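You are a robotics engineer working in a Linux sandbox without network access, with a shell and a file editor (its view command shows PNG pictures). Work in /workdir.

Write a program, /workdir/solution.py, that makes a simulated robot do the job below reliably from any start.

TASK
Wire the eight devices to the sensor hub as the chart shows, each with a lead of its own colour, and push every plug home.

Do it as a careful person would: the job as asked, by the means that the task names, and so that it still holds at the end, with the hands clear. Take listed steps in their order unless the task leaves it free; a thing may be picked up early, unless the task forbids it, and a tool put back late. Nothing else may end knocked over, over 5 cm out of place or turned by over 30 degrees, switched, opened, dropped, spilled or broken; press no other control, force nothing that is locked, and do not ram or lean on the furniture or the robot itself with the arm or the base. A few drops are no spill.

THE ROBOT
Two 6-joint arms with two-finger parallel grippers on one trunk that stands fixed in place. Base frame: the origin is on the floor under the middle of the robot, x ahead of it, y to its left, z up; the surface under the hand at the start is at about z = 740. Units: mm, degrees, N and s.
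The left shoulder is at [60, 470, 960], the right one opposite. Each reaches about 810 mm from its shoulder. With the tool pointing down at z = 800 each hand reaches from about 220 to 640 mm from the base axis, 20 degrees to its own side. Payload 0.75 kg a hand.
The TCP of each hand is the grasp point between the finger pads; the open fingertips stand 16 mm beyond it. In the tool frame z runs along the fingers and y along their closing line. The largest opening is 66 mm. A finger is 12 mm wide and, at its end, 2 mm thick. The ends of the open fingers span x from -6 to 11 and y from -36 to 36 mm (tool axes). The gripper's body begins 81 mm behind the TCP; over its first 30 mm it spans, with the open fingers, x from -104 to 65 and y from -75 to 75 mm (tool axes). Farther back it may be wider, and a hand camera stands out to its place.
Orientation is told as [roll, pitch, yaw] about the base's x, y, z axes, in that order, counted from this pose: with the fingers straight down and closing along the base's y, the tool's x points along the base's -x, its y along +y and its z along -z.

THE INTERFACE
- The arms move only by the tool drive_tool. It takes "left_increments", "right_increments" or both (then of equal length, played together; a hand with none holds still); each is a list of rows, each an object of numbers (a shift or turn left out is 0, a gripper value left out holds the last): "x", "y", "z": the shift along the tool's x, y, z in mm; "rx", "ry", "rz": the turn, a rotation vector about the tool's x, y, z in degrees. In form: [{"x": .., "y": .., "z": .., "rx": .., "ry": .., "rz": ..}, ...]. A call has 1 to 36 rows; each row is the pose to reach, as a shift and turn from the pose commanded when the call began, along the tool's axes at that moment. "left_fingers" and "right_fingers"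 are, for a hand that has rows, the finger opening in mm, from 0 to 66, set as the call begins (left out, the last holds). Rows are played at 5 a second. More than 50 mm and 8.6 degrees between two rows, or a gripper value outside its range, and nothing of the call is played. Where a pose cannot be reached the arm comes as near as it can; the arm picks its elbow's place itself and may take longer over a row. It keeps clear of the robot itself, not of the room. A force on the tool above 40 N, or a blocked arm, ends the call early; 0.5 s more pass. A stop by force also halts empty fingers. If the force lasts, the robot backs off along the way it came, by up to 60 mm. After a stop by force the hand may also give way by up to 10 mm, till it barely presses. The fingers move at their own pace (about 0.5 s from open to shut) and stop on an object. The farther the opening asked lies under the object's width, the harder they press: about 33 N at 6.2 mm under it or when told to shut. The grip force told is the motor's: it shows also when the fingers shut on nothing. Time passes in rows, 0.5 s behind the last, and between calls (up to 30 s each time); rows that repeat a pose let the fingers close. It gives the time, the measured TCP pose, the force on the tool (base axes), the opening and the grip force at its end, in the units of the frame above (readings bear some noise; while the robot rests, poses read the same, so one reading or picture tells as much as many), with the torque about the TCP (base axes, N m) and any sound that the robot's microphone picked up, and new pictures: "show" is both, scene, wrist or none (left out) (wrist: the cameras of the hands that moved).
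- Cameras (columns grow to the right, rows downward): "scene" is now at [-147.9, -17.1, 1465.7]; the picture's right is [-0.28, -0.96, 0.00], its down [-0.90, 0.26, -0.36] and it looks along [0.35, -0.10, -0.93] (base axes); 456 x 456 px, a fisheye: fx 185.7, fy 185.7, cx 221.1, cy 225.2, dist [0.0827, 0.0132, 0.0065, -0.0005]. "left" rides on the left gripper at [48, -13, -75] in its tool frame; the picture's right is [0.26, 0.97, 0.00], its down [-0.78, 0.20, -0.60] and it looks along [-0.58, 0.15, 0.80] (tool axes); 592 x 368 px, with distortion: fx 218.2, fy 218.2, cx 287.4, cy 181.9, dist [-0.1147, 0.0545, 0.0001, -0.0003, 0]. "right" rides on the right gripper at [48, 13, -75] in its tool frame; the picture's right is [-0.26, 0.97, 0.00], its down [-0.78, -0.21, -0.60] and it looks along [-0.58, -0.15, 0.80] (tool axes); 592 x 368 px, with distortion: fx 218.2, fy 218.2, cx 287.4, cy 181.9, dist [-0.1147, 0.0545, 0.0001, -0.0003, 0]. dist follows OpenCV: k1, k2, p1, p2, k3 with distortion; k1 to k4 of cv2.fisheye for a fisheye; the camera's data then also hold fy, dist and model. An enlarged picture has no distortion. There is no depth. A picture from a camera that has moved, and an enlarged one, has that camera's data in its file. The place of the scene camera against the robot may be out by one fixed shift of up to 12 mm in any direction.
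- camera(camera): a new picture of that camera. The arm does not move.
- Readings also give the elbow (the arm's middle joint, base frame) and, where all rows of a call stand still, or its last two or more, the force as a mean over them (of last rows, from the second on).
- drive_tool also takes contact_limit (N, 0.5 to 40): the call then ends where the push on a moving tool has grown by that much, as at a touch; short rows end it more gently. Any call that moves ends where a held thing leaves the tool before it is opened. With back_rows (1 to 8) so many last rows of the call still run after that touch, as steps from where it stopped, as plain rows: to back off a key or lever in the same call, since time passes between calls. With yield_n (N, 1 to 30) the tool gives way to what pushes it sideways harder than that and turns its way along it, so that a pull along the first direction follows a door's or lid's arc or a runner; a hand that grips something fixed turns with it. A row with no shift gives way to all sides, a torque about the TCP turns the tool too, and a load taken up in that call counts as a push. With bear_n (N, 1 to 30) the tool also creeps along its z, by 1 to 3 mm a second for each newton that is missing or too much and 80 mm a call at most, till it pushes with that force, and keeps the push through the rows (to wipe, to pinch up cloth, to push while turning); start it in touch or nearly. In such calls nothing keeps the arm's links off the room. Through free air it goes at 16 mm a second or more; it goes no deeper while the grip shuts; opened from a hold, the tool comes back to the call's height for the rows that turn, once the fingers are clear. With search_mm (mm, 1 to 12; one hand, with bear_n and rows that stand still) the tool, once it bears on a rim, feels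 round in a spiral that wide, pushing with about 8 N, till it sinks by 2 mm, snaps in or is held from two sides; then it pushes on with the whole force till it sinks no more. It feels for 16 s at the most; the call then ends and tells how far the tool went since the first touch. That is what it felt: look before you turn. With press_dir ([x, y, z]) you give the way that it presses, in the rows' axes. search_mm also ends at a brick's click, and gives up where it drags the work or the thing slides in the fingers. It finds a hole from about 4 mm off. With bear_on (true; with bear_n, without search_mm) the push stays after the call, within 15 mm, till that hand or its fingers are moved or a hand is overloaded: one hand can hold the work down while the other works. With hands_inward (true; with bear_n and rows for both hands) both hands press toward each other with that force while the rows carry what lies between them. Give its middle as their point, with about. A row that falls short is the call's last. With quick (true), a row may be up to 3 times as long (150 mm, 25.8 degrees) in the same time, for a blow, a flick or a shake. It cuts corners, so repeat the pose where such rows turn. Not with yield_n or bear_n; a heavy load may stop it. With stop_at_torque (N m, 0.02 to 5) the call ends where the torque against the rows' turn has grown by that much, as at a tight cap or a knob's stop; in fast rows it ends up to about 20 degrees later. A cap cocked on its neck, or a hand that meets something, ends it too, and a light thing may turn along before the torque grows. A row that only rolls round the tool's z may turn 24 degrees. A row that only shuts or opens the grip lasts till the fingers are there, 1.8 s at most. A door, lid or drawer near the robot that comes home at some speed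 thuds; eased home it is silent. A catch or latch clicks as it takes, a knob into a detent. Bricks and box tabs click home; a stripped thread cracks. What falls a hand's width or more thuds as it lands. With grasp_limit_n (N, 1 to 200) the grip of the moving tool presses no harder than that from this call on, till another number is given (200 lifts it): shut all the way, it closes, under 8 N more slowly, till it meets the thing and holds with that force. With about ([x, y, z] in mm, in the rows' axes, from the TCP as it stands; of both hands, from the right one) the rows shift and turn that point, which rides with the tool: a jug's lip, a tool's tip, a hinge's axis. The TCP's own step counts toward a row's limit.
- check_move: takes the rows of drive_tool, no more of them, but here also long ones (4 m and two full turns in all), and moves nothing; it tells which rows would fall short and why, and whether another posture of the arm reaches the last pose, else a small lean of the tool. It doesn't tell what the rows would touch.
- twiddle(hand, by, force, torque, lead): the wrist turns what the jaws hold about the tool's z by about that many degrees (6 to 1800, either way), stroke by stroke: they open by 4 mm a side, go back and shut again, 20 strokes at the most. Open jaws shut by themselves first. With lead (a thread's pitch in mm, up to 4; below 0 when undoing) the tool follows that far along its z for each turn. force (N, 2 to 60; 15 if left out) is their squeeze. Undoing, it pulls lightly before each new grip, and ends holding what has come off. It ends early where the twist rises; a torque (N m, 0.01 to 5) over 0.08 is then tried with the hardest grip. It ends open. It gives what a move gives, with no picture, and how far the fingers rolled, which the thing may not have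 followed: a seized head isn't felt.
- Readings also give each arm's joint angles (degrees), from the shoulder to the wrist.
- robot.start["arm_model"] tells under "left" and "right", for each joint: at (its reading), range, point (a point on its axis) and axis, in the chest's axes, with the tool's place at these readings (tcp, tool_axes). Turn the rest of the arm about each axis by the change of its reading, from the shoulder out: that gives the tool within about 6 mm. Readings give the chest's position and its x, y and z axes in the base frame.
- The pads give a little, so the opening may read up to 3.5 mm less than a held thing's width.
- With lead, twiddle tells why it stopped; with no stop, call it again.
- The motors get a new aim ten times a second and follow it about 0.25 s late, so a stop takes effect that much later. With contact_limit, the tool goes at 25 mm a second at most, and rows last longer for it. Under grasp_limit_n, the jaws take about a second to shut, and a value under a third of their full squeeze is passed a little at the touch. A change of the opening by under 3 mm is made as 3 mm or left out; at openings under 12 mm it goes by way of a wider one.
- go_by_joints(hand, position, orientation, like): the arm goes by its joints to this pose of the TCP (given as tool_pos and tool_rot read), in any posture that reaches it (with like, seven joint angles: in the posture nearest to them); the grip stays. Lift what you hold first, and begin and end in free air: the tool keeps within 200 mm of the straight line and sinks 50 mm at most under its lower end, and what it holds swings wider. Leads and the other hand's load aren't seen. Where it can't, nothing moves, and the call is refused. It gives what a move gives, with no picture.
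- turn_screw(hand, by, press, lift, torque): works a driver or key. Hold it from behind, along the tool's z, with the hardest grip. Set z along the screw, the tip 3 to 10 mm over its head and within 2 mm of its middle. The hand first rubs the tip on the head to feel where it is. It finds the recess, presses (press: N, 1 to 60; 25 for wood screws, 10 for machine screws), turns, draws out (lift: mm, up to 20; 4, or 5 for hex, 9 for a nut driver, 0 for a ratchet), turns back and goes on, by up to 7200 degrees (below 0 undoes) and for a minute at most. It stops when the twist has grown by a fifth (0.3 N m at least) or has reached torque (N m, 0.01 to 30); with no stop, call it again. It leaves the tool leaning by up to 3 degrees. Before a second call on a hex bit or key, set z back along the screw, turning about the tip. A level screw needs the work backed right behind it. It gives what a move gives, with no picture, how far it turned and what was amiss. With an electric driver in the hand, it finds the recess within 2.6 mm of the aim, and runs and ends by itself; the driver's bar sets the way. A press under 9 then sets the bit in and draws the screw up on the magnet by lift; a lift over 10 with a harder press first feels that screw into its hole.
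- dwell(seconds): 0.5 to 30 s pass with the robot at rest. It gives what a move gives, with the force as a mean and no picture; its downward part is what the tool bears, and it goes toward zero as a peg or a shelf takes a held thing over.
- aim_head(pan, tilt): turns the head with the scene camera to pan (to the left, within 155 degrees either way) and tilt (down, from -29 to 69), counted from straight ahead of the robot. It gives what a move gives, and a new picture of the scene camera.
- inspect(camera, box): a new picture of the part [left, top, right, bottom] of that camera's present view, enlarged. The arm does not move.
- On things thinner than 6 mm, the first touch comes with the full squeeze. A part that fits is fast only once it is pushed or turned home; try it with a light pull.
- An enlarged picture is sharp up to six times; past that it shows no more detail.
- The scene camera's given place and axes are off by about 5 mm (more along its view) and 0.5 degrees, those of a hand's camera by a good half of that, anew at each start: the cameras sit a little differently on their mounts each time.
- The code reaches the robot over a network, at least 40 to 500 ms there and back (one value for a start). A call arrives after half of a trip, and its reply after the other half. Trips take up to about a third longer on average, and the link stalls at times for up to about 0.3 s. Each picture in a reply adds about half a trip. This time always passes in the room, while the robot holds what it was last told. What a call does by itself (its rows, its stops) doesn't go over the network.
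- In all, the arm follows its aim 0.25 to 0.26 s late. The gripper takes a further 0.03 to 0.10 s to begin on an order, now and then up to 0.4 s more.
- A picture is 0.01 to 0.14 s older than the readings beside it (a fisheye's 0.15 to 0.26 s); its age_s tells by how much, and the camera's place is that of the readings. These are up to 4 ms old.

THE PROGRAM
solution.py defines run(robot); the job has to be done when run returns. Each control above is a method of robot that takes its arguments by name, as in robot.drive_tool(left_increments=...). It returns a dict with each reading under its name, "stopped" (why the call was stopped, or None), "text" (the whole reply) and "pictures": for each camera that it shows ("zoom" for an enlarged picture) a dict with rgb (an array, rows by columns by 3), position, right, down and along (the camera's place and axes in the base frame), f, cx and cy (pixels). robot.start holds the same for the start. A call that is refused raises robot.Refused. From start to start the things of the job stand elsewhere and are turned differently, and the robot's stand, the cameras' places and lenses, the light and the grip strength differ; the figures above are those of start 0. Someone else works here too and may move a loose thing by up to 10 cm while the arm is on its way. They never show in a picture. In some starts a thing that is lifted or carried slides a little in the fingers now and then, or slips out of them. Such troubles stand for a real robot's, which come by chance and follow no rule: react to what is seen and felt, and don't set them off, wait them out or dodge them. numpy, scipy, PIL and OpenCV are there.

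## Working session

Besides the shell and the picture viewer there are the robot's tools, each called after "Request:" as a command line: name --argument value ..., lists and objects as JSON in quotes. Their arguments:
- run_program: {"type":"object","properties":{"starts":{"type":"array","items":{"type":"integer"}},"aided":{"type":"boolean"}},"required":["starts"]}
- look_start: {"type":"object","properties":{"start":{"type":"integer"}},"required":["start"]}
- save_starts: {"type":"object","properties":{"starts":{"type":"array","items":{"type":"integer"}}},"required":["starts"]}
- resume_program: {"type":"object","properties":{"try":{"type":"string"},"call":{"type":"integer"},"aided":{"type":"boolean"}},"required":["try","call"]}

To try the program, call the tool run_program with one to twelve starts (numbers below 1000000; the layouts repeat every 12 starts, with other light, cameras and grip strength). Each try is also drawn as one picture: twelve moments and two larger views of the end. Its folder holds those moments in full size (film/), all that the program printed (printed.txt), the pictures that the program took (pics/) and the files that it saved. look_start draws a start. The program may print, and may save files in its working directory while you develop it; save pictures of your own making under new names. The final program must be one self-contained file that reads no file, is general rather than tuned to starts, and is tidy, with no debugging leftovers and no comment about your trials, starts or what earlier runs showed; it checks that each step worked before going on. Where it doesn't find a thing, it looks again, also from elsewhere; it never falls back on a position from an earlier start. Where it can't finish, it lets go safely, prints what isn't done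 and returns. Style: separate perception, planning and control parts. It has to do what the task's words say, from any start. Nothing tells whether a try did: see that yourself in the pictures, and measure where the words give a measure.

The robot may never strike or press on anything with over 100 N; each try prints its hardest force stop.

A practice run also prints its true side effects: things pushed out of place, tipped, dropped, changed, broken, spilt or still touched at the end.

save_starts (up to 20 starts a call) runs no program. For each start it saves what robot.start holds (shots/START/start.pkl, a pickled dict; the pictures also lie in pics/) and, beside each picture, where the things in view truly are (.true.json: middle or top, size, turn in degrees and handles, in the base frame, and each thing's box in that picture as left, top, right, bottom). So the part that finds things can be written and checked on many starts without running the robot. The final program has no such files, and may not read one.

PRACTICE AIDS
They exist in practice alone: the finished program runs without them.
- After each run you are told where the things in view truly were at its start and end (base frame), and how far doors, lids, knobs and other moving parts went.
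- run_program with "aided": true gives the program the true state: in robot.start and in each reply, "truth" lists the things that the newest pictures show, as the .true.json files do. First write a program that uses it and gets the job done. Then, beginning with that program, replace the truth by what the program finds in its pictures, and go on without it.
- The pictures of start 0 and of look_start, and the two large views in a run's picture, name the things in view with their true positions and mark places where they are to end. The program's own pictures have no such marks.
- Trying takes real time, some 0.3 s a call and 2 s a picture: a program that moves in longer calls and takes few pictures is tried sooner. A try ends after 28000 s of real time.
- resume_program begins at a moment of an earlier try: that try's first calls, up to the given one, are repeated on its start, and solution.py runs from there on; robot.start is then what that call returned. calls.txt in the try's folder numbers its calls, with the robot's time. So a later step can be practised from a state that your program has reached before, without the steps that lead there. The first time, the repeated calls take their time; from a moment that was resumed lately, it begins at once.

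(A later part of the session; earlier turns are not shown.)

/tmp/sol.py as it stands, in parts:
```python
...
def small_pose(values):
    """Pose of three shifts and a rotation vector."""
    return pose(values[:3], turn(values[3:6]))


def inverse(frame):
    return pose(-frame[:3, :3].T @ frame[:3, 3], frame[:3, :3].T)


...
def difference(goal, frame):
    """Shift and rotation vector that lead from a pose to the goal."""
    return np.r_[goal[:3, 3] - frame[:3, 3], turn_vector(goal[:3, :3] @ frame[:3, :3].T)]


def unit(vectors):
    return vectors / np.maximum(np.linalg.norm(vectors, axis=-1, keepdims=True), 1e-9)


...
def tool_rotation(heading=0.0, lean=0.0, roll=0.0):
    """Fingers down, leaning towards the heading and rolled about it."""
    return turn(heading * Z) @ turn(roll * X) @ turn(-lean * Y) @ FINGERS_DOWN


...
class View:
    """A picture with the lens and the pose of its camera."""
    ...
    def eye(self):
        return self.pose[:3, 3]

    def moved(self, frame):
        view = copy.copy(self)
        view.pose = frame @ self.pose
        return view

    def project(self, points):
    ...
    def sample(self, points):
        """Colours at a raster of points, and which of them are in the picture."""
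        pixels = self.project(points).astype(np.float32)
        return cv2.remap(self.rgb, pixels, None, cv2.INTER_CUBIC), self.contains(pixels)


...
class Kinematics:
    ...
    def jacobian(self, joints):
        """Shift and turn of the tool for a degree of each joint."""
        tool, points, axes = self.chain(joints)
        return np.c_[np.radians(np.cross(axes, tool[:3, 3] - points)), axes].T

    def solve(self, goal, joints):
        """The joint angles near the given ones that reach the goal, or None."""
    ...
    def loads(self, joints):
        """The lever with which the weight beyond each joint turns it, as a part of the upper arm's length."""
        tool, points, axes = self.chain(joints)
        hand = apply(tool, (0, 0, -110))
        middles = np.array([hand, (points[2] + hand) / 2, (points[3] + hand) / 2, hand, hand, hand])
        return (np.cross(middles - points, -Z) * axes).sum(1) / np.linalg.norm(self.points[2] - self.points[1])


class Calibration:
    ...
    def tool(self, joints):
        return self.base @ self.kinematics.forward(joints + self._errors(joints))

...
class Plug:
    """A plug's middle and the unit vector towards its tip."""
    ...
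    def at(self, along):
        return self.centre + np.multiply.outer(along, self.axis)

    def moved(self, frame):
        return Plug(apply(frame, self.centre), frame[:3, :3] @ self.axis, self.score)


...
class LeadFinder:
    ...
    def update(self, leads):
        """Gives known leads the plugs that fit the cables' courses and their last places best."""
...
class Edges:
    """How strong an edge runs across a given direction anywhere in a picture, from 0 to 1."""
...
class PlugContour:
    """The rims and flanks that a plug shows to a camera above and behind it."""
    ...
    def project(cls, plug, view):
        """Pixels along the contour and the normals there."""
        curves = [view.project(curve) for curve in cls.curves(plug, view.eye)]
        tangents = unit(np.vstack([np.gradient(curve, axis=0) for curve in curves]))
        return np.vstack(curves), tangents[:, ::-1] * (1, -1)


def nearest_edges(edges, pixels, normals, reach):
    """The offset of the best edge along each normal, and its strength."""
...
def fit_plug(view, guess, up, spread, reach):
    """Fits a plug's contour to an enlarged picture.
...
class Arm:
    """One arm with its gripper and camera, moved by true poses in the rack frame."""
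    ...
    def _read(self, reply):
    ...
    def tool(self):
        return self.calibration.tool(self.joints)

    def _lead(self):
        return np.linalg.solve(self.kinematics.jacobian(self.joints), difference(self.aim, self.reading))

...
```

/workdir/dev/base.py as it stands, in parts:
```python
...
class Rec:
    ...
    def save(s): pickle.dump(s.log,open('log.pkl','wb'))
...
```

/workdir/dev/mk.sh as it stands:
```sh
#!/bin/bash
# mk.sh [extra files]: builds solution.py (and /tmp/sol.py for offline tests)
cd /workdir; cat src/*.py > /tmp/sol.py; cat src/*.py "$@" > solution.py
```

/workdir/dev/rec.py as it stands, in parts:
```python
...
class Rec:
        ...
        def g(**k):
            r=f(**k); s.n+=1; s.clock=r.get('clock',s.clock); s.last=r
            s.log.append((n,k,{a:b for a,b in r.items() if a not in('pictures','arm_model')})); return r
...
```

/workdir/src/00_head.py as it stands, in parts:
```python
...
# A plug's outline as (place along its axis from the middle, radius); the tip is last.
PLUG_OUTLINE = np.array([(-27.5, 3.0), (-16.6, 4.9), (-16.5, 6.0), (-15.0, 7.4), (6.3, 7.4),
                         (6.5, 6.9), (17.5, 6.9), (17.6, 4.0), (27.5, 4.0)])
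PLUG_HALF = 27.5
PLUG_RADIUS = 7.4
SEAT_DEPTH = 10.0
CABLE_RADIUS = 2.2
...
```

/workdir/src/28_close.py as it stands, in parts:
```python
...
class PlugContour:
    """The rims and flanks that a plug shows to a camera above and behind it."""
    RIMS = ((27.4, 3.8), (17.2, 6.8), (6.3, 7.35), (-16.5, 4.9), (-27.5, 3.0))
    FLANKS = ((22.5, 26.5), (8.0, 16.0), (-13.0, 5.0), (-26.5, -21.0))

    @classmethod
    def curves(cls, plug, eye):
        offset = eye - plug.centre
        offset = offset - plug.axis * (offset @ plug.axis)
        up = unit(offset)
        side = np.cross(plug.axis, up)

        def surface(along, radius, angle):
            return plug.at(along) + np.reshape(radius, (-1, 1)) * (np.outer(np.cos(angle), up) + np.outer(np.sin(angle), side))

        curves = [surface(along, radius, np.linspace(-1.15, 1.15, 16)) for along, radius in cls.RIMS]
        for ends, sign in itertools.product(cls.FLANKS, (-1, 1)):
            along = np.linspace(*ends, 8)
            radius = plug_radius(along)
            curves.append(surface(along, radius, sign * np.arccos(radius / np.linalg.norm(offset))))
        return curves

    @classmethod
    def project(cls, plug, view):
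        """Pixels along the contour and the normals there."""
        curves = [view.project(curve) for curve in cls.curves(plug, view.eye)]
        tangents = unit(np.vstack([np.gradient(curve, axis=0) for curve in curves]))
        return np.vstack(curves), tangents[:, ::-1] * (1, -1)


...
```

```bash
cd /workdir; cat dev/ctl.py | head -80; cat dev/a5.py; head -5 runs/016_start17/calls.txt | cut -c1-300
```

```text
KJ=np.array([1.2,4.6,4.5,1.0,2.3,.6])
class Fine:
    def __init__(s,b,h):
        s.b=b; s.h=h
        s.x=np.array([[0,.23],[-.5,.72],[.15,.45],[0,.1],[0,.05],[0,.08]]); s.P=np.array([np.diag([.3,.1])**2]*6)
    def q(s): return np.array(s.b.last[s.h+'_joint angles'])[JI]
    def dq(s,J,a,b): return np.degrees(np.linalg.solve(J,np.r_[a[0]-b[0],Rot.from_matrix(a[1]@b[1].T).as_rotvec()]))
    def go(s,p,R,F=(0,0,0),lever=(0,0,0),learn=True,hold=1,step=45,**kw):
        b,h=s.b,s.h; m=b.pose(h); p=np.array(p,float); q=s.q(); J0=fk(h,q)[2]; q1=ik(h,q,p,R); J=fk(h,q1)[2]
        d=s.dq((J+J0)/2,(p,R),m); e=s.dq(J0,b.cmd[h],m)
        edge=s.x[:,0]+np.sign(d)*s.x[:,1]; held=np.clip(e,s.x[:,0]-s.x[:,1],s.x[:,0]+s.x[:,1])
        a=np.clip(np.abs(d)/.05,0,1); F=np.array(F,float)
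        lead=a*edge+(1-a)*held+J.T@np.r_[F/1000,np.cross(lever,F)/1000]/KJ
        t=J@np.radians(lead)
        r=b.move(**{h:(p+t[:3],Rot.from_rotvec(t[3:]).as_matrix()@R)},hold=hold,step=step,**kw)
        m1=b.pose(h); mv=s.dq(J,m1,m); e=s.dq(J,b.cmd[h],m1); s.e=e
        if learn:
            far=np.linalg.norm(m1[0]-m[0])
            for j in range(6):
                s.P[j]+=np.diag([.03**2+(.004*far)**2,(.001*far)**2])
                if abs(mv[j])>.06 or j>2:
                    H=np.array([1,np.sign(mv[j])]); K=s.P[j]@H/(H@s.P[j]@H+.07**2); s.x[j]+=K*(e[j]-H@s.x[j]); s.P[j]-=np.outer(K,H@s.P[j])
        return r
import sys,pickle,time; sys.path.insert(0,'/tmp')
import sol; from sol import *
np.set_printoptions(suppress=True,linewidth=200,precision=2)
def tool(r,h): return pose(r[h+'_tool_pos'],Rotation.from_euler('xyz',r[h+'_tool_rot'],degrees=True).as_matrix()@FINGERS_DOWN)
out=[]
for run in('007','008','010','011','012'):
    L=pickle.load(open(f'runs/{run}_start0/log.pkl','rb'))
    for k,(n,a,r) in enumerate(L):
        if 'left_tool_pos' in r: last=r
        if n=='inspect' and a['camera']=='left':
            v=View(r['pictures']['zoom']); T=tool(last,'left'); ps=[t for t in last['truth'] if 'plug' in t['name']]
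            held=last['left_gripper_width']<15
            if held:
                g=Plug(np.array([9,1.5,-13.])@tool_rotation(0,20),tool_rotation(0,20).T@X).moved(T); sp=(3,2,2,1,3); up=turn(0*Z)@Z
            else:
                t=min(ps,key=lambda t:np.linalg.norm(t['centre']-T[:3,3])); g=Plug(np.array(t['centre'])+[-3,1,0],direction(t['yaw']+90)); sp=(5,5,3,4,2)
            t0=time.time(); p=fit_plug(v,g,Z,sp,6); q=p.moved(inverse(T)); print(run,k,held,a['box'],q.centre,q.axis,round(math.degrees(math.atan2(q.axis[2],-q.axis[0])),1),round(p.score,2),round(time.time()-t0,2))
            im=(255*(v.rgb/255.)**.6).astype(np.uint8)[...,::-1].copy(); im=cv2.copyMakeBorder(im,0,600-im.shape[0],0,600-im.shape[1],0)
            for u in PlugContour.project(p,v)[0]: cv2.circle(im,tuple(np.round(u).astype(int)),1,(0,0,255),-1)
            out.append(im[:420][::-1,::-1])
out=out[:12]; out+=[out[0]*0]*(-len(out)%3)
cv2.imwrite('/tmp/m.png',np.vstack([np.hstack(out[i:i+3]) for i in range(0,len(out),3)]))
1 2.4 s drive_tool
2 3.2 s go_by_joints
3 5.7 s drive_tool
4 6.5 s go_by_joints
5 7.8 s aim_head
```

```bash
cd /workdir; bash dev/mk.sh; cat > dev/a6.py <<'EOF'
import sys,pickle,time; sys.path.insert(0,'/tmp')
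import sol; from sol import *
np.set_printoptions(suppress=True,linewidth=200,precision=2)
D=pickle.load(open('runs/016_start17/data.pkl','rb'))[0]
def V(d):
    v=View.__new__(View); v.__dict__.update(d); return v
out=[]; tags=sys.argv[1].split(',')
for d in D:
    v=V(d['view']); T=d['tool']; p0=Plug(*d['plug'])
    if d['tag']=='shut': held=p0.moved(inverse(T)); held.centre[1]=0; held.axis[1]=0; held.axis=unit(held.axis)
    if d['tag'] not in tags: continue
    if d['tag'] in('hover','table'): g=p0; sp=(3,3,1,4,1); up=Z
    else: g=held.moved(T); sp=(3,1.5,1.5,1,2); up=unit(np.cross(g.axis,T[:3,1]))
    t0=time.time(); p=fit_plug(v,g,up,sp,6); q=p.moved(inverse(T)); R=tool_rotation(0,d['lean'])
    print(d['side'],d['colour'],d['tag'],R@q.centre,R@q.at(27.5),np.degrees((R@q.axis)[1:]),round(p.centre[2],1),round(p.score,2),round(time.time()-t0,2))
    im=(255*(v.rgb/255.)**.6).astype(np.uint8)[...,::-1].copy()
    for u in PlugContour.project(p,v)[0]: cv2.circle(im,tuple(np.round(u).astype(int)),1,(0,0,255),-1)
    c=int(np.clip(v.project(p.centre)[0],150,442)); out.append(im[:,c-150:c+150][::-1,::-1])
n=len(tags); cv2.imwrite('/tmp/m.png',np.vstack([np.hstack(out[i::n]) for i in range(n)]))
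EOF
python dev/a6.py hover,table,shut,sockall
```

```text
left yellow hover [  9.04   3.02 -41.8 ] [ 36.47   1.04 -41.79] [-4.12  0.  ] 8.1 0.73 0.19
left yellow table [  3.33  -2.79 -10.01] [30.75 -4.83 -9.67] [-4.25  0.71] 7.9 0.75 0.18
left yellow shut [  1.96   0.23 -10.07] [29.45  0.41 -9.94] [0.39 0.28] 8.0 0.75 0.18
left yellow sockall [  2.9    0.79 -10.84] [30.38  0.94 -9.91] [0.31 1.94] 42.6 0.61 0.17
left grey hover [ 15.36  -3.94 -38.38] [ 42.85  -3.5  -38.05] [0.92 0.68] 8.0 0.77 0.18
left grey table [  3.52   0.08 -10.28] [ 31.02   0.08 -10.29] [-0.   -0.02] 7.9 0.69 0.18
left grey shut [ 1.95  0.34 -9.98] [29.44  1.05 -9.63] [1.49 0.73] 8.3 0.73 0.17
left grey sockall [  2.28   0.   -10.45] [ 29.77   0.5  -10.07] [1.04 0.79] 42.8 0.68 0.17
left yellow hover [ 18.02   1.31 -33.02] [ 45.51   1.39 -32.04] [0.18 2.04] 8.5 0.83 0.18
left yellow table [  1.98   0.93 -13.61] [ 29.48   0.8  -13.58] [-0.28  0.08] 8.4 0.79 0.18
left yellow shut [  2.18   0.85 -13.22] [ 29.67   1.15 -13.84] [ 0.62 -1.31] 8.0 0.75 0.17
left yellow sockall [  2.79   0.6  -13.21] [ 30.29   0.81 -12.98] [0.42 0.49] 43.1 0.74 0.16
right yellow hover [ 11.94   1.31 -41.64] [ 39.36   3.34 -41.4 ] [4.22 0.5 ] 8.3 0.73 0.18
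right yellow table [ 1.27  2.13 -8.91] [28.68  4.26 -8.66] [4.45 0.52] 8.1 0.76 0.18
right yellow shut [ 0.45  0.54 -8.54] [27.94  0.86 -8.39] [0.66 0.31] 8.4 0.75 0.16
right yellow sockall [ 0.78  0.42 -9.37] [28.27  0.72 -8.74] [0.63 1.32] 43.1 0.63 0.18
right grey hover [ 19.87  -1.45 -37.92] [ 47.36  -1.15 -37.35] [0.63 1.2 ] 8.3 0.84 0.23
right grey table [ 1.36  2.4  -8.64] [28.84  3.31 -8.21] [1.9  0.92] 8.1 0.74 0.2
right grey shut [ 1.12  0.72 -8.8 ] [28.61  0.84 -8.42] [0.25 0.8 ] 8.1 0.79 0.18
right grey sockall [ 1.59  0.49 -8.87] [29.09  0.7  -8.3 ] [0.44 1.19] 42.7 0.68 0.22
right yellow hover [ 20.73   2.71 -37.04] [ 48.04   5.87 -36.19] [6.57 1.77] 8.2 0.77 0.25
right yellow table [ 4.5   2.09 -8.79] [31.92  4.02 -8.36] [4.03 0.89] 8.3 0.8 0.19
right yellow shut [ 4.45  0.4  -8.71] [31.93  0.44 -7.92] [0.09 1.63] 8.4 0.79 0.25
right yellow sockall [ 4.15  0.87 -8.63] [31.64  0.78 -7.96] [-0.19  1.41] 42.2 0.7 0.19
```

View /tmp/m.png

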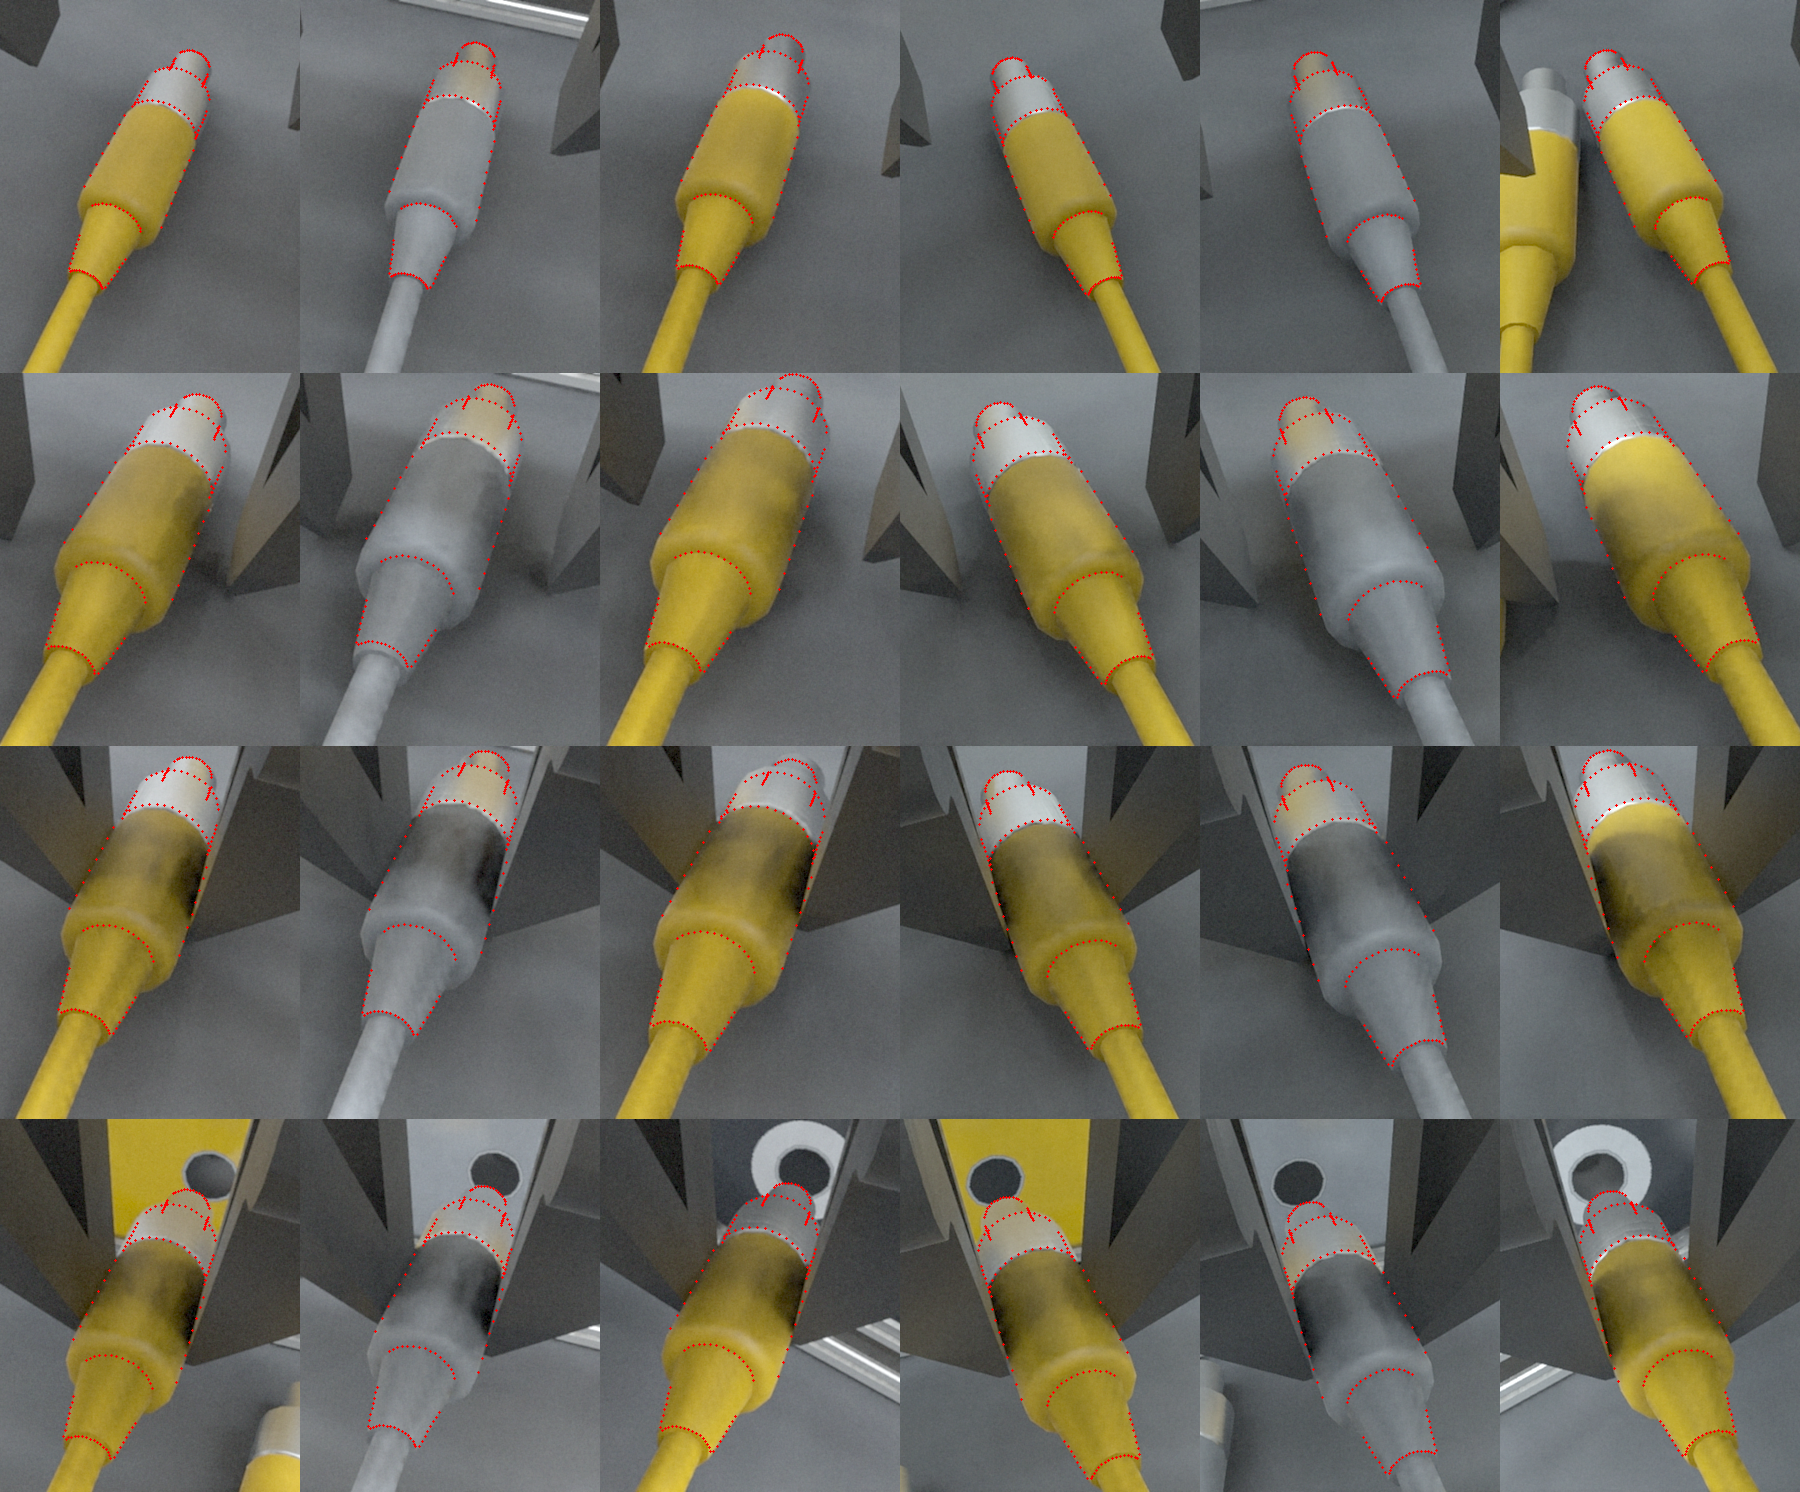

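```bash
cd /workdir; cat > dev/a7.py <<'EOF'
import sys,pickle,time; sys.path.insert(0,'/tmp')
import sol; from sol import *
np.set_printoptions(suppress=True,linewidth=200,precision=2)
D=pickle.load(open('runs/016_start17/data.pkl','rb'))[0]
def V(d):
    v=View.__new__(View); v.__dict__.update(d); return v
# rectified average picture of the plug: planes through the axis facing the camera
acc=[];prof=[]
for d in D:
    if d['tag'] not in('hover','table'): continue
    v=V(d['view']); p=fit_plug(v,Plug(*d['plug']),Z,(3,3,1,4,1),6); p.centre=v.eye+(p.centre-v.eye)*(7.5-v.eye[2])/(p.centre[2]-v.eye[2]); p.axis[2]=0
    off=v.eye-p.centre; off-=p.axis*(off@p.axis); up=unit(off); side=np.cross(p.axis,up)
    s,t=np.mgrid[36:-36:-.1,-12:12:.1]
    pts=p.at(s)+t[...,None]*side
    im=v.sample(pts)[0].astype(np.float32)
    if d['tag']=='hover':
        acc.append(im); print(d['side'],(v.eye-p.centre)@p.axis,np.linalg.norm(off))
out=np.hstack([(255*(a/255)**.6).clip(0,255).astype(np.uint8)[...,::-1] for a in acc]).copy()
for k in range(6):
    for t in(-7.5,7.5,-4,4): out[::6,k*240+120+int(t*10)]=(0,0,255)
cv2.imwrite('/tmp/m.png',out)
EOF
python dev/a7.py
```

```text
left -81.09778443994917 96.47835700454269
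left -88.32345567160492 91.02838143530174
left -92.08773970737997 85.60255711290033
right -83.84078460068221 99.07061155127653
right -92.06585834481855 95.83172159436748
right -93.11375923297328 92.99558785137816
```

View /tmp/m.png

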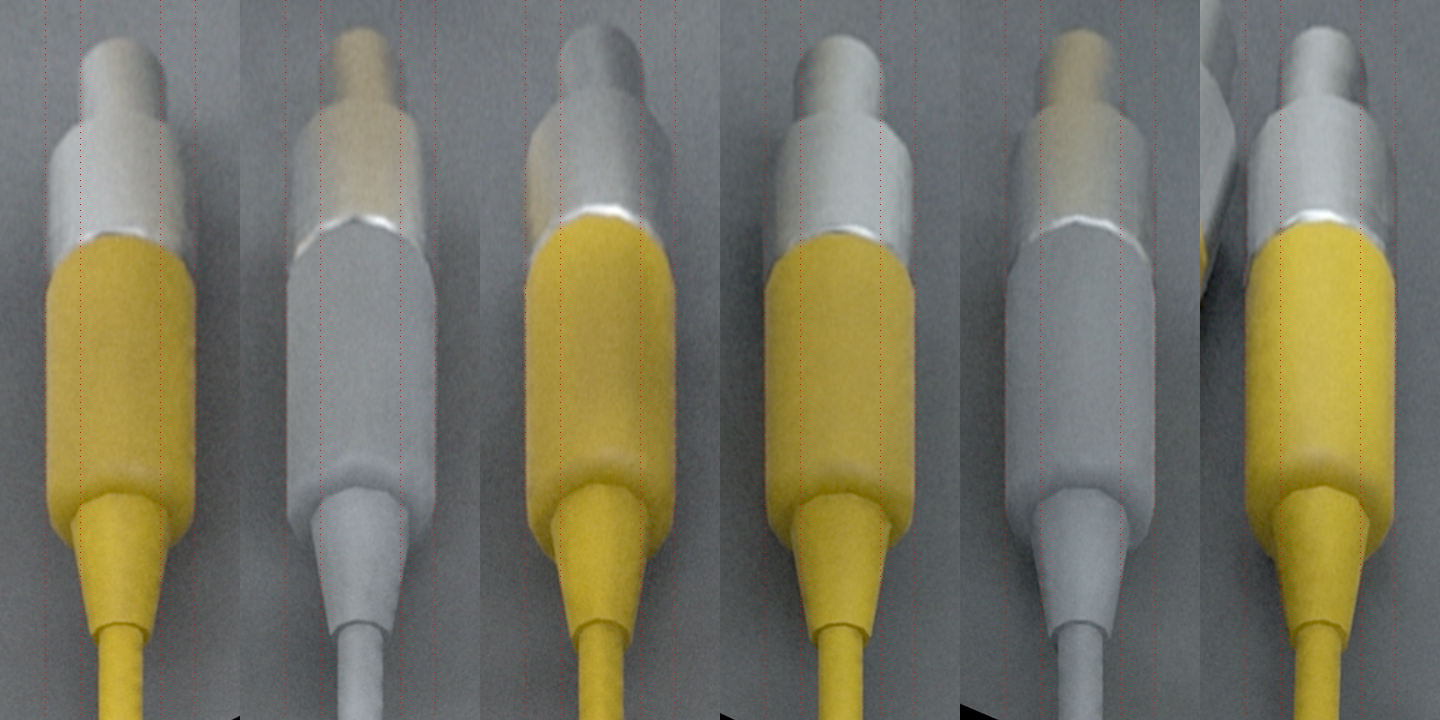

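```bash
cd /workdir; cat > dev/a7.py <<'EOF'
import sys,pickle,time; sys.path.insert(0,'/tmp')
import sol; from sol import *
np.set_printoptions(suppress=True,linewidth=200,precision=2)
D=pickle.load(open('runs/016_start17/data.pkl','rb'))[0]
def V(d):
    v=View.__new__(View); v.__dict__.update(d); return v
def setm(m):
    PlugContour.RIMS=((m[0],m[1]),(m[2],m[3]),(m[4],m[5]),(m[6],m[7]),(-27.5,m[8]))
    sol.PLUG_OUTLINE=np.array([(-27.5,m[8]),(-16.6,m[9]),(-16.5,6),(-15,m[10]),(6.3,m[10]),(6.5,m[11]),(17.5,m[11]),(17.6,m[12]),(27.5,m[12])])
m0=np.array([27.4,4.0,17.2,7.1,6.3,7.4,-16.5,4.9,3.0,4.9,7.45,7.2,4.2]); m=m0.copy()
DD=[d for d in D if d['tag'] in('hover','table','shut')]
for it in range(3):
    setm(m); obs=[]
    for d in DD:
        v=V(d['view']); p=fit_plug(v,Plug(*d['plug']),Z,(3,3,.5,4,1),6); sc=v.focal[0]/np.linalg.norm(p.centre-v.eye)
        px,n=PlugContour.project(p,v); o,s=nearest_edges(Edges(v,1.0),px,n,.6*sc); obs.append((v,p,px+o[:,None]*n,n,s,sc))
    print(np.mean([o[1].score for o in obs]),np.mean([o[1].centre[2] for o in obs]),np.mean([np.degrees(o[1].axis[2]) for o in obs]))
    def err(x):
        setm(x[:13]); r=[(x[:13]-m0)/1.]
        for k,(v,p,t,n,s,sc) in enumerate(obs):
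            y=x[13+5*k:18+5*k]; q=Plug(p.centre+y[:3],unit(p.axis+np.radians([0,y[3],y[4]])))
            r+= [((PlugContour.project(q,v)[0]-t)*n).sum(1)/sc/.15*np.minimum(s/.3,1),[(q.centre[2]-7.5)/.15,np.degrees(q.axis[2])/.2]]
        return np.concatenate(r)
    x=least_squares(err,np.r_[m,np.zeros(5*len(obs))],loss='soft_l1',max_nfev=8).x; m=x[:13]; print(m)
EOF
python dev/a7.py
```

```text
0.7683981714073895 7.690241057913543 0.8065005458084946
[ 27.87   4.42  17.42   7.5    6.85   7.26 -16.37   4.92   3.01   5.06   7.45   7.23   4.27]
0.8000522965865811 7.405850157568971 0.1008562152279485
[ 27.6    4.56  17.21   7.62   6.77   7.14 -16.38   4.92   3.01   5.07   7.44   7.22   4.29]
0.8153453202613725 7.410032018269283 0.09525812040891501
[ 27.61   4.56  17.25   7.59   6.2    7.33 -16.37   4.92   3.01   5.07   7.44   7.21   4.32]
```

```bash
cd /workdir; python - <<'EOF'
import re
s=open('src/00_head.py').read()
s=s.replace("""PLUG_OUTLINE = np.array([(-27.5, 3.0), (-16.6, 4.9), (-16.5, 6.0), (-15.0, 7.4), (6.3, 7.4),
                         (6.5, 6.9), (17.5, 6.9), (17.6, 4.0), (27.5, 4.0)])""","""PLUG_OUTLINE = np.array([(-27.5, 3.0), (-16.6, 5.1), (-16.5, 6.0), (-15.0, 7.45), (6.3, 7.45),
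                         (6.5, 7.2), (17.5, 7.2), (17.6, 4.3), (27.5, 4.3)])""").replace("PLUG_RADIUS = 7.4\n","PLUG_RADIUS = 7.45\n")
open('src/00_head.py','w').write(s)
s=open('src/28_close.py').read()
s=s.replace("RIMS = ((27.4, 3.8), (17.2, 6.8), (6.3, 7.35), (-16.5, 4.9), (-27.5, 3.0))","RIMS = ((27.6, 4.5), (17.3, 7.5), (6.4, 7.3), (-16.4, 4.9), (-27.5, 3.0))")
open('src/28_close.py','w').write(s)
EOF
bash dev/mk.sh; python dev/a6.py hover,table,shut,lift,sockall | cut -c1-150
python - <<'EOF'
import pickle,numpy as np
np.set_printoptions(suppress=True,linewidth=200,precision=2)
D,S,L=pickle.load(open('/workdir/runs/016_start17/data.pkl','rb'))
for k,(side,x,q0,q1,lead,err) in enumerate(S[:28]):
    cmd=q1+lead
    if x>-20: print(side,x,'dcmd',cmd-pc,'dq',q1-q0,'lead',lead)
    else: print(q1)
    pc=cmd
print([l for l in L if l[0]=='drive_tool'][40][2])
EOF
```

```text
left yellow hover [  9.4    3.16 -42.75] [ 36.82   1.16 -43.06] [-4.18 -0.65] 7.1 0.78 0.22
left yellow table [  3.47  -2.83 -10.55] [ 30.89  -5.   -10.55] [-4.54 -0.01] 7.3 0.85 0.29
left yellow shut [  2.45   0.32 -10.98] [ 29.95   0.43 -11.12] [ 0.23 -0.3 ] 7.1 0.81 0.26
left yellow lift [  3.88   0.9  -11.33] [ 31.38   1.12 -10.96] [0.44 0.76] 70.8 0.78 0.26
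left yellow sockall [  3.16   0.85 -11.13] [ 30.66   1.15 -10.96] [0.64 0.35] 42.3 0.72 0.19
left grey hover [ 15.65  -3.93 -39.19] [ 43.15  -3.55 -39.22] [ 0.78 -0.06] 7.2 0.79 0.18
left grey table [  2.96   0.15 -10.75] [ 30.46   0.3  -10.74] [0.32 0.02] 7.4 0.83 0.18
left grey shut [  2.28   0.4  -10.71] [ 29.77   1.07 -10.65] [1.41 0.11] 7.5 0.7 0.17
left grey lift [  2.56   0.37 -10.64] [ 30.05   1.13 -10.26] [1.58 0.79] 65.1 0.75 0.17
left grey sockall [  2.41  -0.15 -10.85] [ 29.91   0.14 -10.73] [0.6  0.25] 42.4 0.66 0.17
left yellow hover [ 18.36   1.45 -33.82] [ 45.85   1.61 -33.23] [0.33 1.22] 7.7 0.83 0.18
left yellow table [  2.36   1.1  -14.45] [ 29.86   1.01 -14.8 ] [-0.18 -0.72] 7.6 0.84 0.2
left yellow shut [  2.79   0.77 -13.52] [ 30.29   0.8  -13.76] [ 0.05 -0.51] 7.7 0.84 0.17
left yellow lift [  3.45   0.57 -13.98] [ 30.95   0.55 -14.01] [-0.03 -0.06] 69.9 0.76 0.17
left yellow sockall [  3.29   0.65 -14.16] [ 30.79   0.72 -14.26] [ 0.15 -0.21] 42.2 0.74 0.17
right yellow hover [ 12.31   1.21 -42.6 ] [ 39.74   3.29 -42.67] [ 4.32 -0.14] 7.3 0.77 0.19
right yellow table [ 1.47  2.02 -9.57] [28.89  4.13 -9.68] [ 4.4  -0.24] 7.5 0.85 0.2
right yellow shut [ 0.74  0.45 -9.26] [28.24  0.79 -9.43] [ 0.71 -0.37] 7.7 0.8 0.19
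right yellow lift [ 1.52  0.56 -9.5 ] [29.02  0.86 -9.42] [0.64 0.17] 67.7 0.77 0.25
right yellow sockall [ 1.03  0.32 -9.75] [28.53  0.49 -9.71] [0.37 0.1 ] 42.7 0.77 0.24
right grey hover [ 20.32  -1.56 -38.89] [ 47.82  -1.21 -38.64] [0.73 0.52] 7.3 0.83 0.21
right grey table [ 1.58  2.16 -9.25] [29.07  2.84 -9.11] [1.42 0.28] 7.4 0.84 0.18
right grey shut [ 1.63  0.58 -9.76] [29.13  0.72 -9.65] [0.29 0.24] 7.1 0.83 0.18
right grey lift [ 1.86  0.28 -9.97] [29.36  0.43 -9.69] [0.31 0.59] 64.4 0.79 0.17
right grey sockall [ 1.94  0.35 -9.68] [29.44  0.51 -9.45] [0.35 0.49] 41.9 0.77 0.17
right yellow hover [ 21.1    2.53 -37.84] [ 48.43   5.56 -37.32] [6.31 1.1 ] 7.4 0.8 0.18
right yellow table [ 5.01  1.85 -9.64] [32.45  3.7  -9.48] [3.84 0.34] 7.5 0.84 0.2
right yellow shut [ 4.84  0.26 -9.5 ] [32.34  0.26 -9.05] [0.   0.92] 7.6 0.79 0.17
right yellow lift [  5.46   0.8  -10.3 ] [32.95  0.85 -9.64] [0.09 1.37] 66.4 0.81 0.17
right yellow sockall [ 5.09  0.62 -9.86] [32.58  0.56 -9.37] [-0.12  1.02] 41.0 0.74 0.17
[ 15.93  24.41 115.93 -20.56  18.15  27.82]
left -16 dcmd [-0.12  0.48 -0.96  0.64  0.45 -0.66] dq [-0.26  0.39 -0.91  1.24  0.39 -1.1 ] lead [-0.18 -0.54 -0.77 -0.26  0.06  0.02]
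left -14 dcmd [ 0.44  0.31 -0.5   0.07  0.24 -0.05] dq [ 0.01  0.21 -0.47  0.18  0.48 -0.38] lead [ 0.24 -0.44 -0.79 -0.36 -0.18  0.35]
left -12 dcmd [-0.08  0.3  -0.48  0.2  -0.01 -0.26] dq [ 0.01  0.35 -0.39  0.24 -0.22 -0.4 ] lead [ 0.15 -0.49 -0.88 -0.4   0.04  0.5 ]
left -10 dcmd [-0.53  0.26 -0.51  0.18  0.36 -0.24] dq [-0.16  0.15 -0.41  0.04  0.41  0.24] lead [-0.21 -0.38 -0.97 -0.25 -0.01  0.01]
left -8 dcmd [ 0.07  0.29 -0.52  0.05  0.2  -0.22] dq [-0.01  0.3  -0.63  0.21  0.34 -0.15] lead [-0.13 -0.39 -0.86 -0.41 -0.14 -0.06]
left -6 dcmd [-0.2   0.27 -0.47  0.18  0.16 -0.4 ] dq [-0.08  0.34 -0.49 -0.08 -0.08 -0.46] lead [-0.25 -0.46 -0.85 -0.15  0.09  0.  ]
[ 25.75  27.77 109.3  -25.2   23.5   40.9 ]
left -16 dcmd [-0.18  0.43 -0.78  0.29  0.24 -0.43] dq [-0.23  0.32 -0.66  0.7   0.03 -0.91] lead [-0.23 -0.51 -0.86 -0.59  0.09  0.43]
left -14 dcmd [-0.01  0.27 -0.45  0.77  0.17 -0.67] dq [ 0.03  0.31 -0.52  0.04  0.26  0.14] lead [-0.27 -0.56 -0.79  0.14  0.01 -0.38]
left -12 dcmd [-0.19  0.24 -0.44  0.02  0.22  0.18] dq [-0.12  0.3  -0.82  0.6   0.71 -0.38] lead [-0.34 -0.62 -0.41 -0.44 -0.48  0.18]
left -10 dcmd [-0.14  0.22 -0.33  0.48  0.35 -0.36] dq [-0.22  0.02 -0.01  0.07 -0.04 -0.17] lead [-0.26 -0.42 -0.73 -0.03 -0.09 -0.01]
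left -8 dcmd [-0.1   0.23 -0.46  0.32  0.18 -0.42] dq [-0.03  0.1  -0.29  0.25  0.13 -0.38] lead [-0.33 -0.29 -0.9   0.04 -0.04 -0.06]
left -6 dcmd [-0.12  0.33 -0.52  0.3   0.01 -0.41] dq [-0.07  0.48 -0.61  0.15  0.1  -0.22] lead [-0.38 -0.44 -0.82  0.18 -0.13 -0.24]
[ 48.74  47.18  74.81 -16.37  26.59  59.48]
left -16 dcmd [-0.39  0.4  -1.13  1.13  0.79 -1.01] dq [-0.42  0.5  -1.4   1.5   1.31 -1.14] lead [-0.33 -0.74 -0.86  0.07 -0.33 -0.58]
left -14 dcmd [-0.17  0.18 -0.46 -0.54 -0.22 -0.43] dq [-0.16  0.11 -0.56 -0.45 -0.11 -0.48] lead [-0.34 -0.66 -0.75 -0.02 -0.43 -0.52]
left -12 dcmd [-0.17  0.24 -0.44  0.96  0.21 -0.41] dq [-0.26  0.02 -0.04  0.89 -0.3  -0.69] lead [-0.25 -0.45 -1.15  0.05  0.07 -0.24]
left -10 dcmd [-0.14  0.24 -0.49  0.18  0.27 -0.31] dq [-0.21  0.27 -0.38  0.22 -0.01 -0.51] lead [-0.18 -0.48 -1.27  0.    0.35 -0.05]
left -8 dcmd [-0.12  0.3  -0.63  0.2   0.22 -0.01] dq [-0.03  0.4  -0.85  0.16  0.71 -0.26] lead [-0.27 -0.58 -1.05  0.05 -0.14  0.2 ]
left -6 dcmd [-0.17  0.25 -0.52  0.21  0.27 -0.49] dq [-0.17  0.31 -0.58  0.16  0.27  0.06] lead [-0.27 -0.63 -0.99  0.11 -0.14 -0.36]
[  6.16  23.45 117.48  -8.94  18.08  13.  ]
right -16 dcmd [-0.06  0.52 -0.92  1.22  0.15 -0.81] dq [-0.12  0.75 -0.87  1.22  0.04 -1.09] lead [-0.2  -0.43 -1.06  0.02  0.13 -0.26]
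right -14 dcmd [-0.07  0.18 -0.5   0.08  0.22  0.57] dq [-0.05  0.04 -0.72  0.    0.49 -0.16] lead [-0.22 -0.29 -0.84  0.1  -0.14  0.47]
right -12 dcmd [-0.02  0.24 -0.41  0.1  -0.09 -0.04] dq [-0.11  0.39 -0.5   0.55 -0.02  0.03] lead [-0.13 -0.43 -0.74 -0.34 -0.21  0.4 ]
right -10 dcmd [ 0.07  0.21 -0.41 -0.41  0.42 -0.23] dq [-0.01  0.37 -0.7  -0.54  0.46 -0.16] lead [-0.06 -0.6  -0.46 -0.21 -0.25  0.33]
right -8 dcmd [-0.03  0.08 -0.31  0.48 -0.03 -0.01] dq [-0.04  0.01 -0.    0.31 -0.33  0.04] lead [-0.05 -0.53 -0.76 -0.04  0.06  0.28]
right -6 dcmd [ 0.    0.33 -0.52  0.12  0.45 -0.29] dq [ 0.08  0.14 -0.43 -0.14  0.71  0.28] lead [-0.13 -0.35 -0.85  0.21 -0.2  -0.29]
{'stopped': None, 'text': "clock: 114.2\nleft_tool_pos: [479.4, 243.7, 787.9]\nleft_tool_rot: [3.0, -23.6, -7.4]\nleft_ft_force: [-6.9, 3.6, 2.2]\nleft_moment: [0.12, 0.09, -0.02]\nleft_gripper_width: 40.3\nleft_grasp_force: 0.0\nleft_joint angles: [33.7, 30.2, 0.0, 106.6, -30.4, 26.3, 52.4]\nleft_elbow: [228.0, 358.0, 1189.1]\nright_tool_pos: [199.1, -468.1, 994.5]\nright_tool_rot: [0.0, 0.7, 0.0]\nright_ft_force: [0.7, -0.1, -0.7]\nright_moment: [0.01, 0.01, -0.03]\nright_gripper_width: 66.0\nright_grasp_force: 0.1\nright_joint angles: [0.9, -42.2, 0.0, 137.5, 0.0, 85.4, 0.8]\nright_elbow: [-96.9, -472.1, 1221.8]\nleft joints allow a turn about the tool's z of: [230.0, -120.0]\nchest position: [0.1, 0.0, 960.0]\nchest axes: [[1.0, 0.0, 0.0], [0.0, 1.0, 0.0], [0.0, 0.0, 1.0]]\nhead pan, tilt: [-0.1, 50.1]", 'clock': 114.2, 'left_tool_pos': [479.4, 243.7, 787.9], 'left_tool_rot': [3.0, -23.6, -7.4], 'left_ft_force': [-6.9, 3.6, 2.2], 'left_moment': [0.12, 0.09, -0.02], 'left_gripper_width': 40.3, 'left_grasp_force': 0.0, 'left_joint angles': [33.7, 30.2, 0.0, 106.6, -30.4, 26.3, 52.4], 'left_elbow': [228.0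, 358.0, 1189.1], 'right_tool_pos': [199.1, -468.1, 994.5], 'right_tool_rot': [0.0, 0.7, 0.0], 'right_ft_force': [0.7, -0.1, -0.7], 'right_moment': [0.01, 0.01, -0.03], 'right_gripper_width': 66.0, 'right_grasp_force': 0.1, 'right_joint angles': [0.9, -42.2, 0.0, 137.5, 0.0, 85.4, 0.8], 'right_elbow': [-96.9, -472.1, 1221.8], "left joints allow a turn about the tool's z of": [230.0, -120.0], 'chest position': [0.1, 0.0, 960.0], 'chest axes': [[1.0, 0.0, 0.0], [0.0, 1.0, 0.0], [0.0, 0.0, 1.0]], 'head pan, tilt': [-0.1, 50.1], 'truth': [{'name': 'yellow lead', 'centre': [381.0, 319.0, 743.0], 'corners': [[482.0, 350.0, 747.0], [442.0, 399.0, 747.0], [304.0, 280.0, 742.0], [325.0, 257.0, 742.0]], 'top_z': 747.0}, {'name': 'yellow plug', 'centre': [462.0, 414.0, 747.0], 'size': [15.0, 15.0, 55.0], 'yaw': -53.0, 'tilt': 91, 'foot_top_z': [738.0, 756.0]}, {'name': 'yellow plug', 'centre': [504.0, 363.0, 747.0], 'size': [15.0, 15.0, 55.0], 'yaw': -61.0, 'tilt': 91, 'foot_top_z': [738.0, 757.0]}, {'name': 'grey lead', 'centre': [369.0, 223.0, 743.0], 'corners': [[470.0, 203.0, 747.0], [469.0, 249.0, 747.0], [285.0, 238.0, 742.0], [284.0, 202.0, 742.0]], 'top_z': 747.0}, {'name': 'grey plug', 'centre': [495.0, 249.0, 747.0], 'size': [15.0, 15.0, 55.0], 'yaw': -90.0, 'tilt': 91, 'foot_top_z': [740.0, 755.0]}, {'name': 'grey plug', 'centre': [495.0, 203.0, 747.0], 'size': [15.0, 15.0, 55.0], 'yaw': -90.0, 'tilt': 91, 'foot_top_z': [740.0, 755.0]}, {'name': 'yellow lead', 'centre': [336.0, 163.0, 743.0], 'corners': [[441.0, 170.0, 747.0], [253.0, 193.0, 742.0], [254.0, 156.0, 742.0], [433.0, 125.0, 747.0]], 'top_z': 747.0}, {'name': 'yellow plug', 'centre': [466.0, 165.0, 747.0], 'size': [15.0, 15.0, 55.0], 'yaw': -100.0, 'tilt': 91, 'foot_top_z': [739.0, 755.0]}, {'name': 'yellow plug',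 'centre': [458.0, 120.0, 747.0], 'size': [15.0, 15.0, 55.0], 'yaw': -100.0, 'tilt': 91, 'foot_top_z': [739.0, 755.0]}, {'name': 'grey lead', 'centre': [280.0, -19.0, 745.0], 'corners': [[377.0, -21.0, 749.0], [376.0, 23.0, 747.0], [194.0, -19.0, 742.0], [201.0, -49.0, 745.0]], 'top_z': 749.0}, {'name': 'grey plug', 'centre': [400.0, 31.0, 747.0], 'size': [15.0, 15.0, 55.0], 'yaw': -73.0, 'tilt': 91, 'foot_top_z': [739.0, 756.0]}, {'name': 'grey plug', 'centre': [402.0, -16.0, 748.0], 'size': [15.0, 15.0, 55.0], 'yaw': -79.0, 'tilt': 88, 'foot_top_z': [739.0, 757.0]}, {'name': 'grey lead', 'centre': [333.0, -58.0, 743.0], 'corners': [[434.0, -64.0, 747.0], [261.0, -14.0, 742.0], [243.0, -46.0, 742.0], [423.0, -110.0, 747.0]], 'top_z': 747.0}, {'name': 'grey plug', 'centre': [459.0, -71.0, 747.0], 'size': [15.0, 15.0, 55.0], 'yaw': -105.0, 'tilt': 91, 'foot_top_z': [739.0, 755.0]}, {'name': 'grey plug', 'centre': [448.0, -116.0, 747.0], 'size': [15.0, 15.0, 55.0], 'yaw': -104.0, 'tilt': 91, 'foot_top_z': [740.0, 755.0]}, {'name': 'yellow lead', 'centre': [283.0, -247.0, 745.0], 'corners': [[379.0, -224.0, 747.0], [370.0, -183.0, 747.0], [195.0, -268.0, 744.0], [215.0, -295.0, 749.0]], 'top_z': 750.0}]}
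```

```bash
cd /workdir; cat > dev/a8.py <<'EOF'
import sys,pickle,time; sys.path.insert(0,'/tmp')
import sol; from sol import *
np.set_printoptions(suppress=True,linewidth=200,precision=2)
import glob
D,S,L=pickle.load(open('runs/016_start17/data.pkl','rb'))
st=pickle.load(open(sorted(glob.glob('shots/*/start.pkl'))[0],'rb'))
class R: start=st
rows=[]
for side in('left','right'):
    a=Arm(R,side); aim=a.rest; known=False
    for n,k,r in L:
        if n=='go_by_joints' and k['hand']==side: known=True; aim=a.rest; a._read(r)
        if n=='drive_tool' and known and side+'_increments' in k:
            q0=a.joints; lead0=np.linalg.solve(a.kinematics.jacobian(q0),difference(aim,a.reading)); A=[aim]+[aim@small_pose([w[c] for c in('x','y','z','rx','ry','rz')]) for w in k[side+'_increments']]
            aim=A[-1]; a._read(r); a.aim=aim; q=a.joints; lead=a._lead()
            Q=[];qq=q
            for f in A[::-1]: qq=a.kinematics.solve(f,qq); Q.append(qq)
            Q=np.array(Q[::-1]); 
            # last monotone stretch of the command
            m=np.zeros(6)
            for j in range(6):
                d=np.diff(Q[:,j]); d=d[np.abs(d)>1e-3]
                for x in d[::-1]:
                    if m[j]*x<0: break
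                    m[j]+=x
            rows.append((side=='left',*q,*m,*lead,*a.kinematics.loads(q),*(q-q0),a.tool[2,3],a.width))
rows=np.array(rows); np.save('/tmp/rows.npy',rows)
im=np.full((1000,1500,3),255,np.uint8)
for j in range(6):
  for s in(0,1):
    r=rows[(rows[:,0]==s)]; m=r[:,7+j]; l=r[:,13+j]; ld=r[:,19+j]; dq=r[:,25+j]; ok=(np.abs(dq)>.1)&(np.abs(m)>.1)&((np.abs(m)>2)|(m*dq>0))&(r[:,31]>765)
    A=np.c_[np.ones(len(r)),ld,np.sign(m),np.sign(m)*np.abs(ld)][ok]; x=np.linalg.lstsq(A,l[ok],rcond=.02)[0]; print(j,s,x,np.std(l[ok]-A@x),ok.sum())
    for u,v,mm in zip((ld if j in(1,2) else np.clip(m,-5,5)/5)[ok],l[ok],m[ok]):
        cv2.circle(im,(int(j%3*500+250+u*(130 if j in(1,2) else 220)),int(j//3*500+250-v*100)),3,(255,0,0) if mm>0 else (0,0,255),-1 if s else 1)
    cv2.line(im,(j%3*500,j//3*500+250),(j%3*500+480,j//3*500+250),(0,0,0))
cv2.imwrite('/tmp/m.png',im)
EOF
python dev/a8.py
```

```text
0 0 [-0.02  0.    0.27  0.  ] 0.5608611669674028 25
0 1 [-0.01  0.    0.27  0.  ] 0.18451145091488994 36
1 0 [-0.16 -0.91  0.2   0.45] 0.27268772765292076 41
1 1 [-0.19 -1.02  0.12  0.63] 0.26560452687503444 45
2 0 [-0.17 -0.49  0.13  0.47] 0.2630105721028578 41
2 1 [ 0.01 -0.62  0.    0.63] 0.35723668906872896 41
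3 0 [ 0.   -2.81  0.02  2.33] 0.4629826391531598 36
3 1 [-0.14 -0.01  0.09  0.  ] 0.4205230939401519 40
4 0 [ 0.11 -2.49  0.23 -2.28] 0.2625778271566338 37
4 1 [-0.12 -0.96  0.15 -0.15] 0.21734568073001617 38
5 0 [0.01 0.   0.3  0.  ] 0.7947013396254947 35
5 1 [0.12 0.   0.31 0.  ] 0.5247702744746604 40
```

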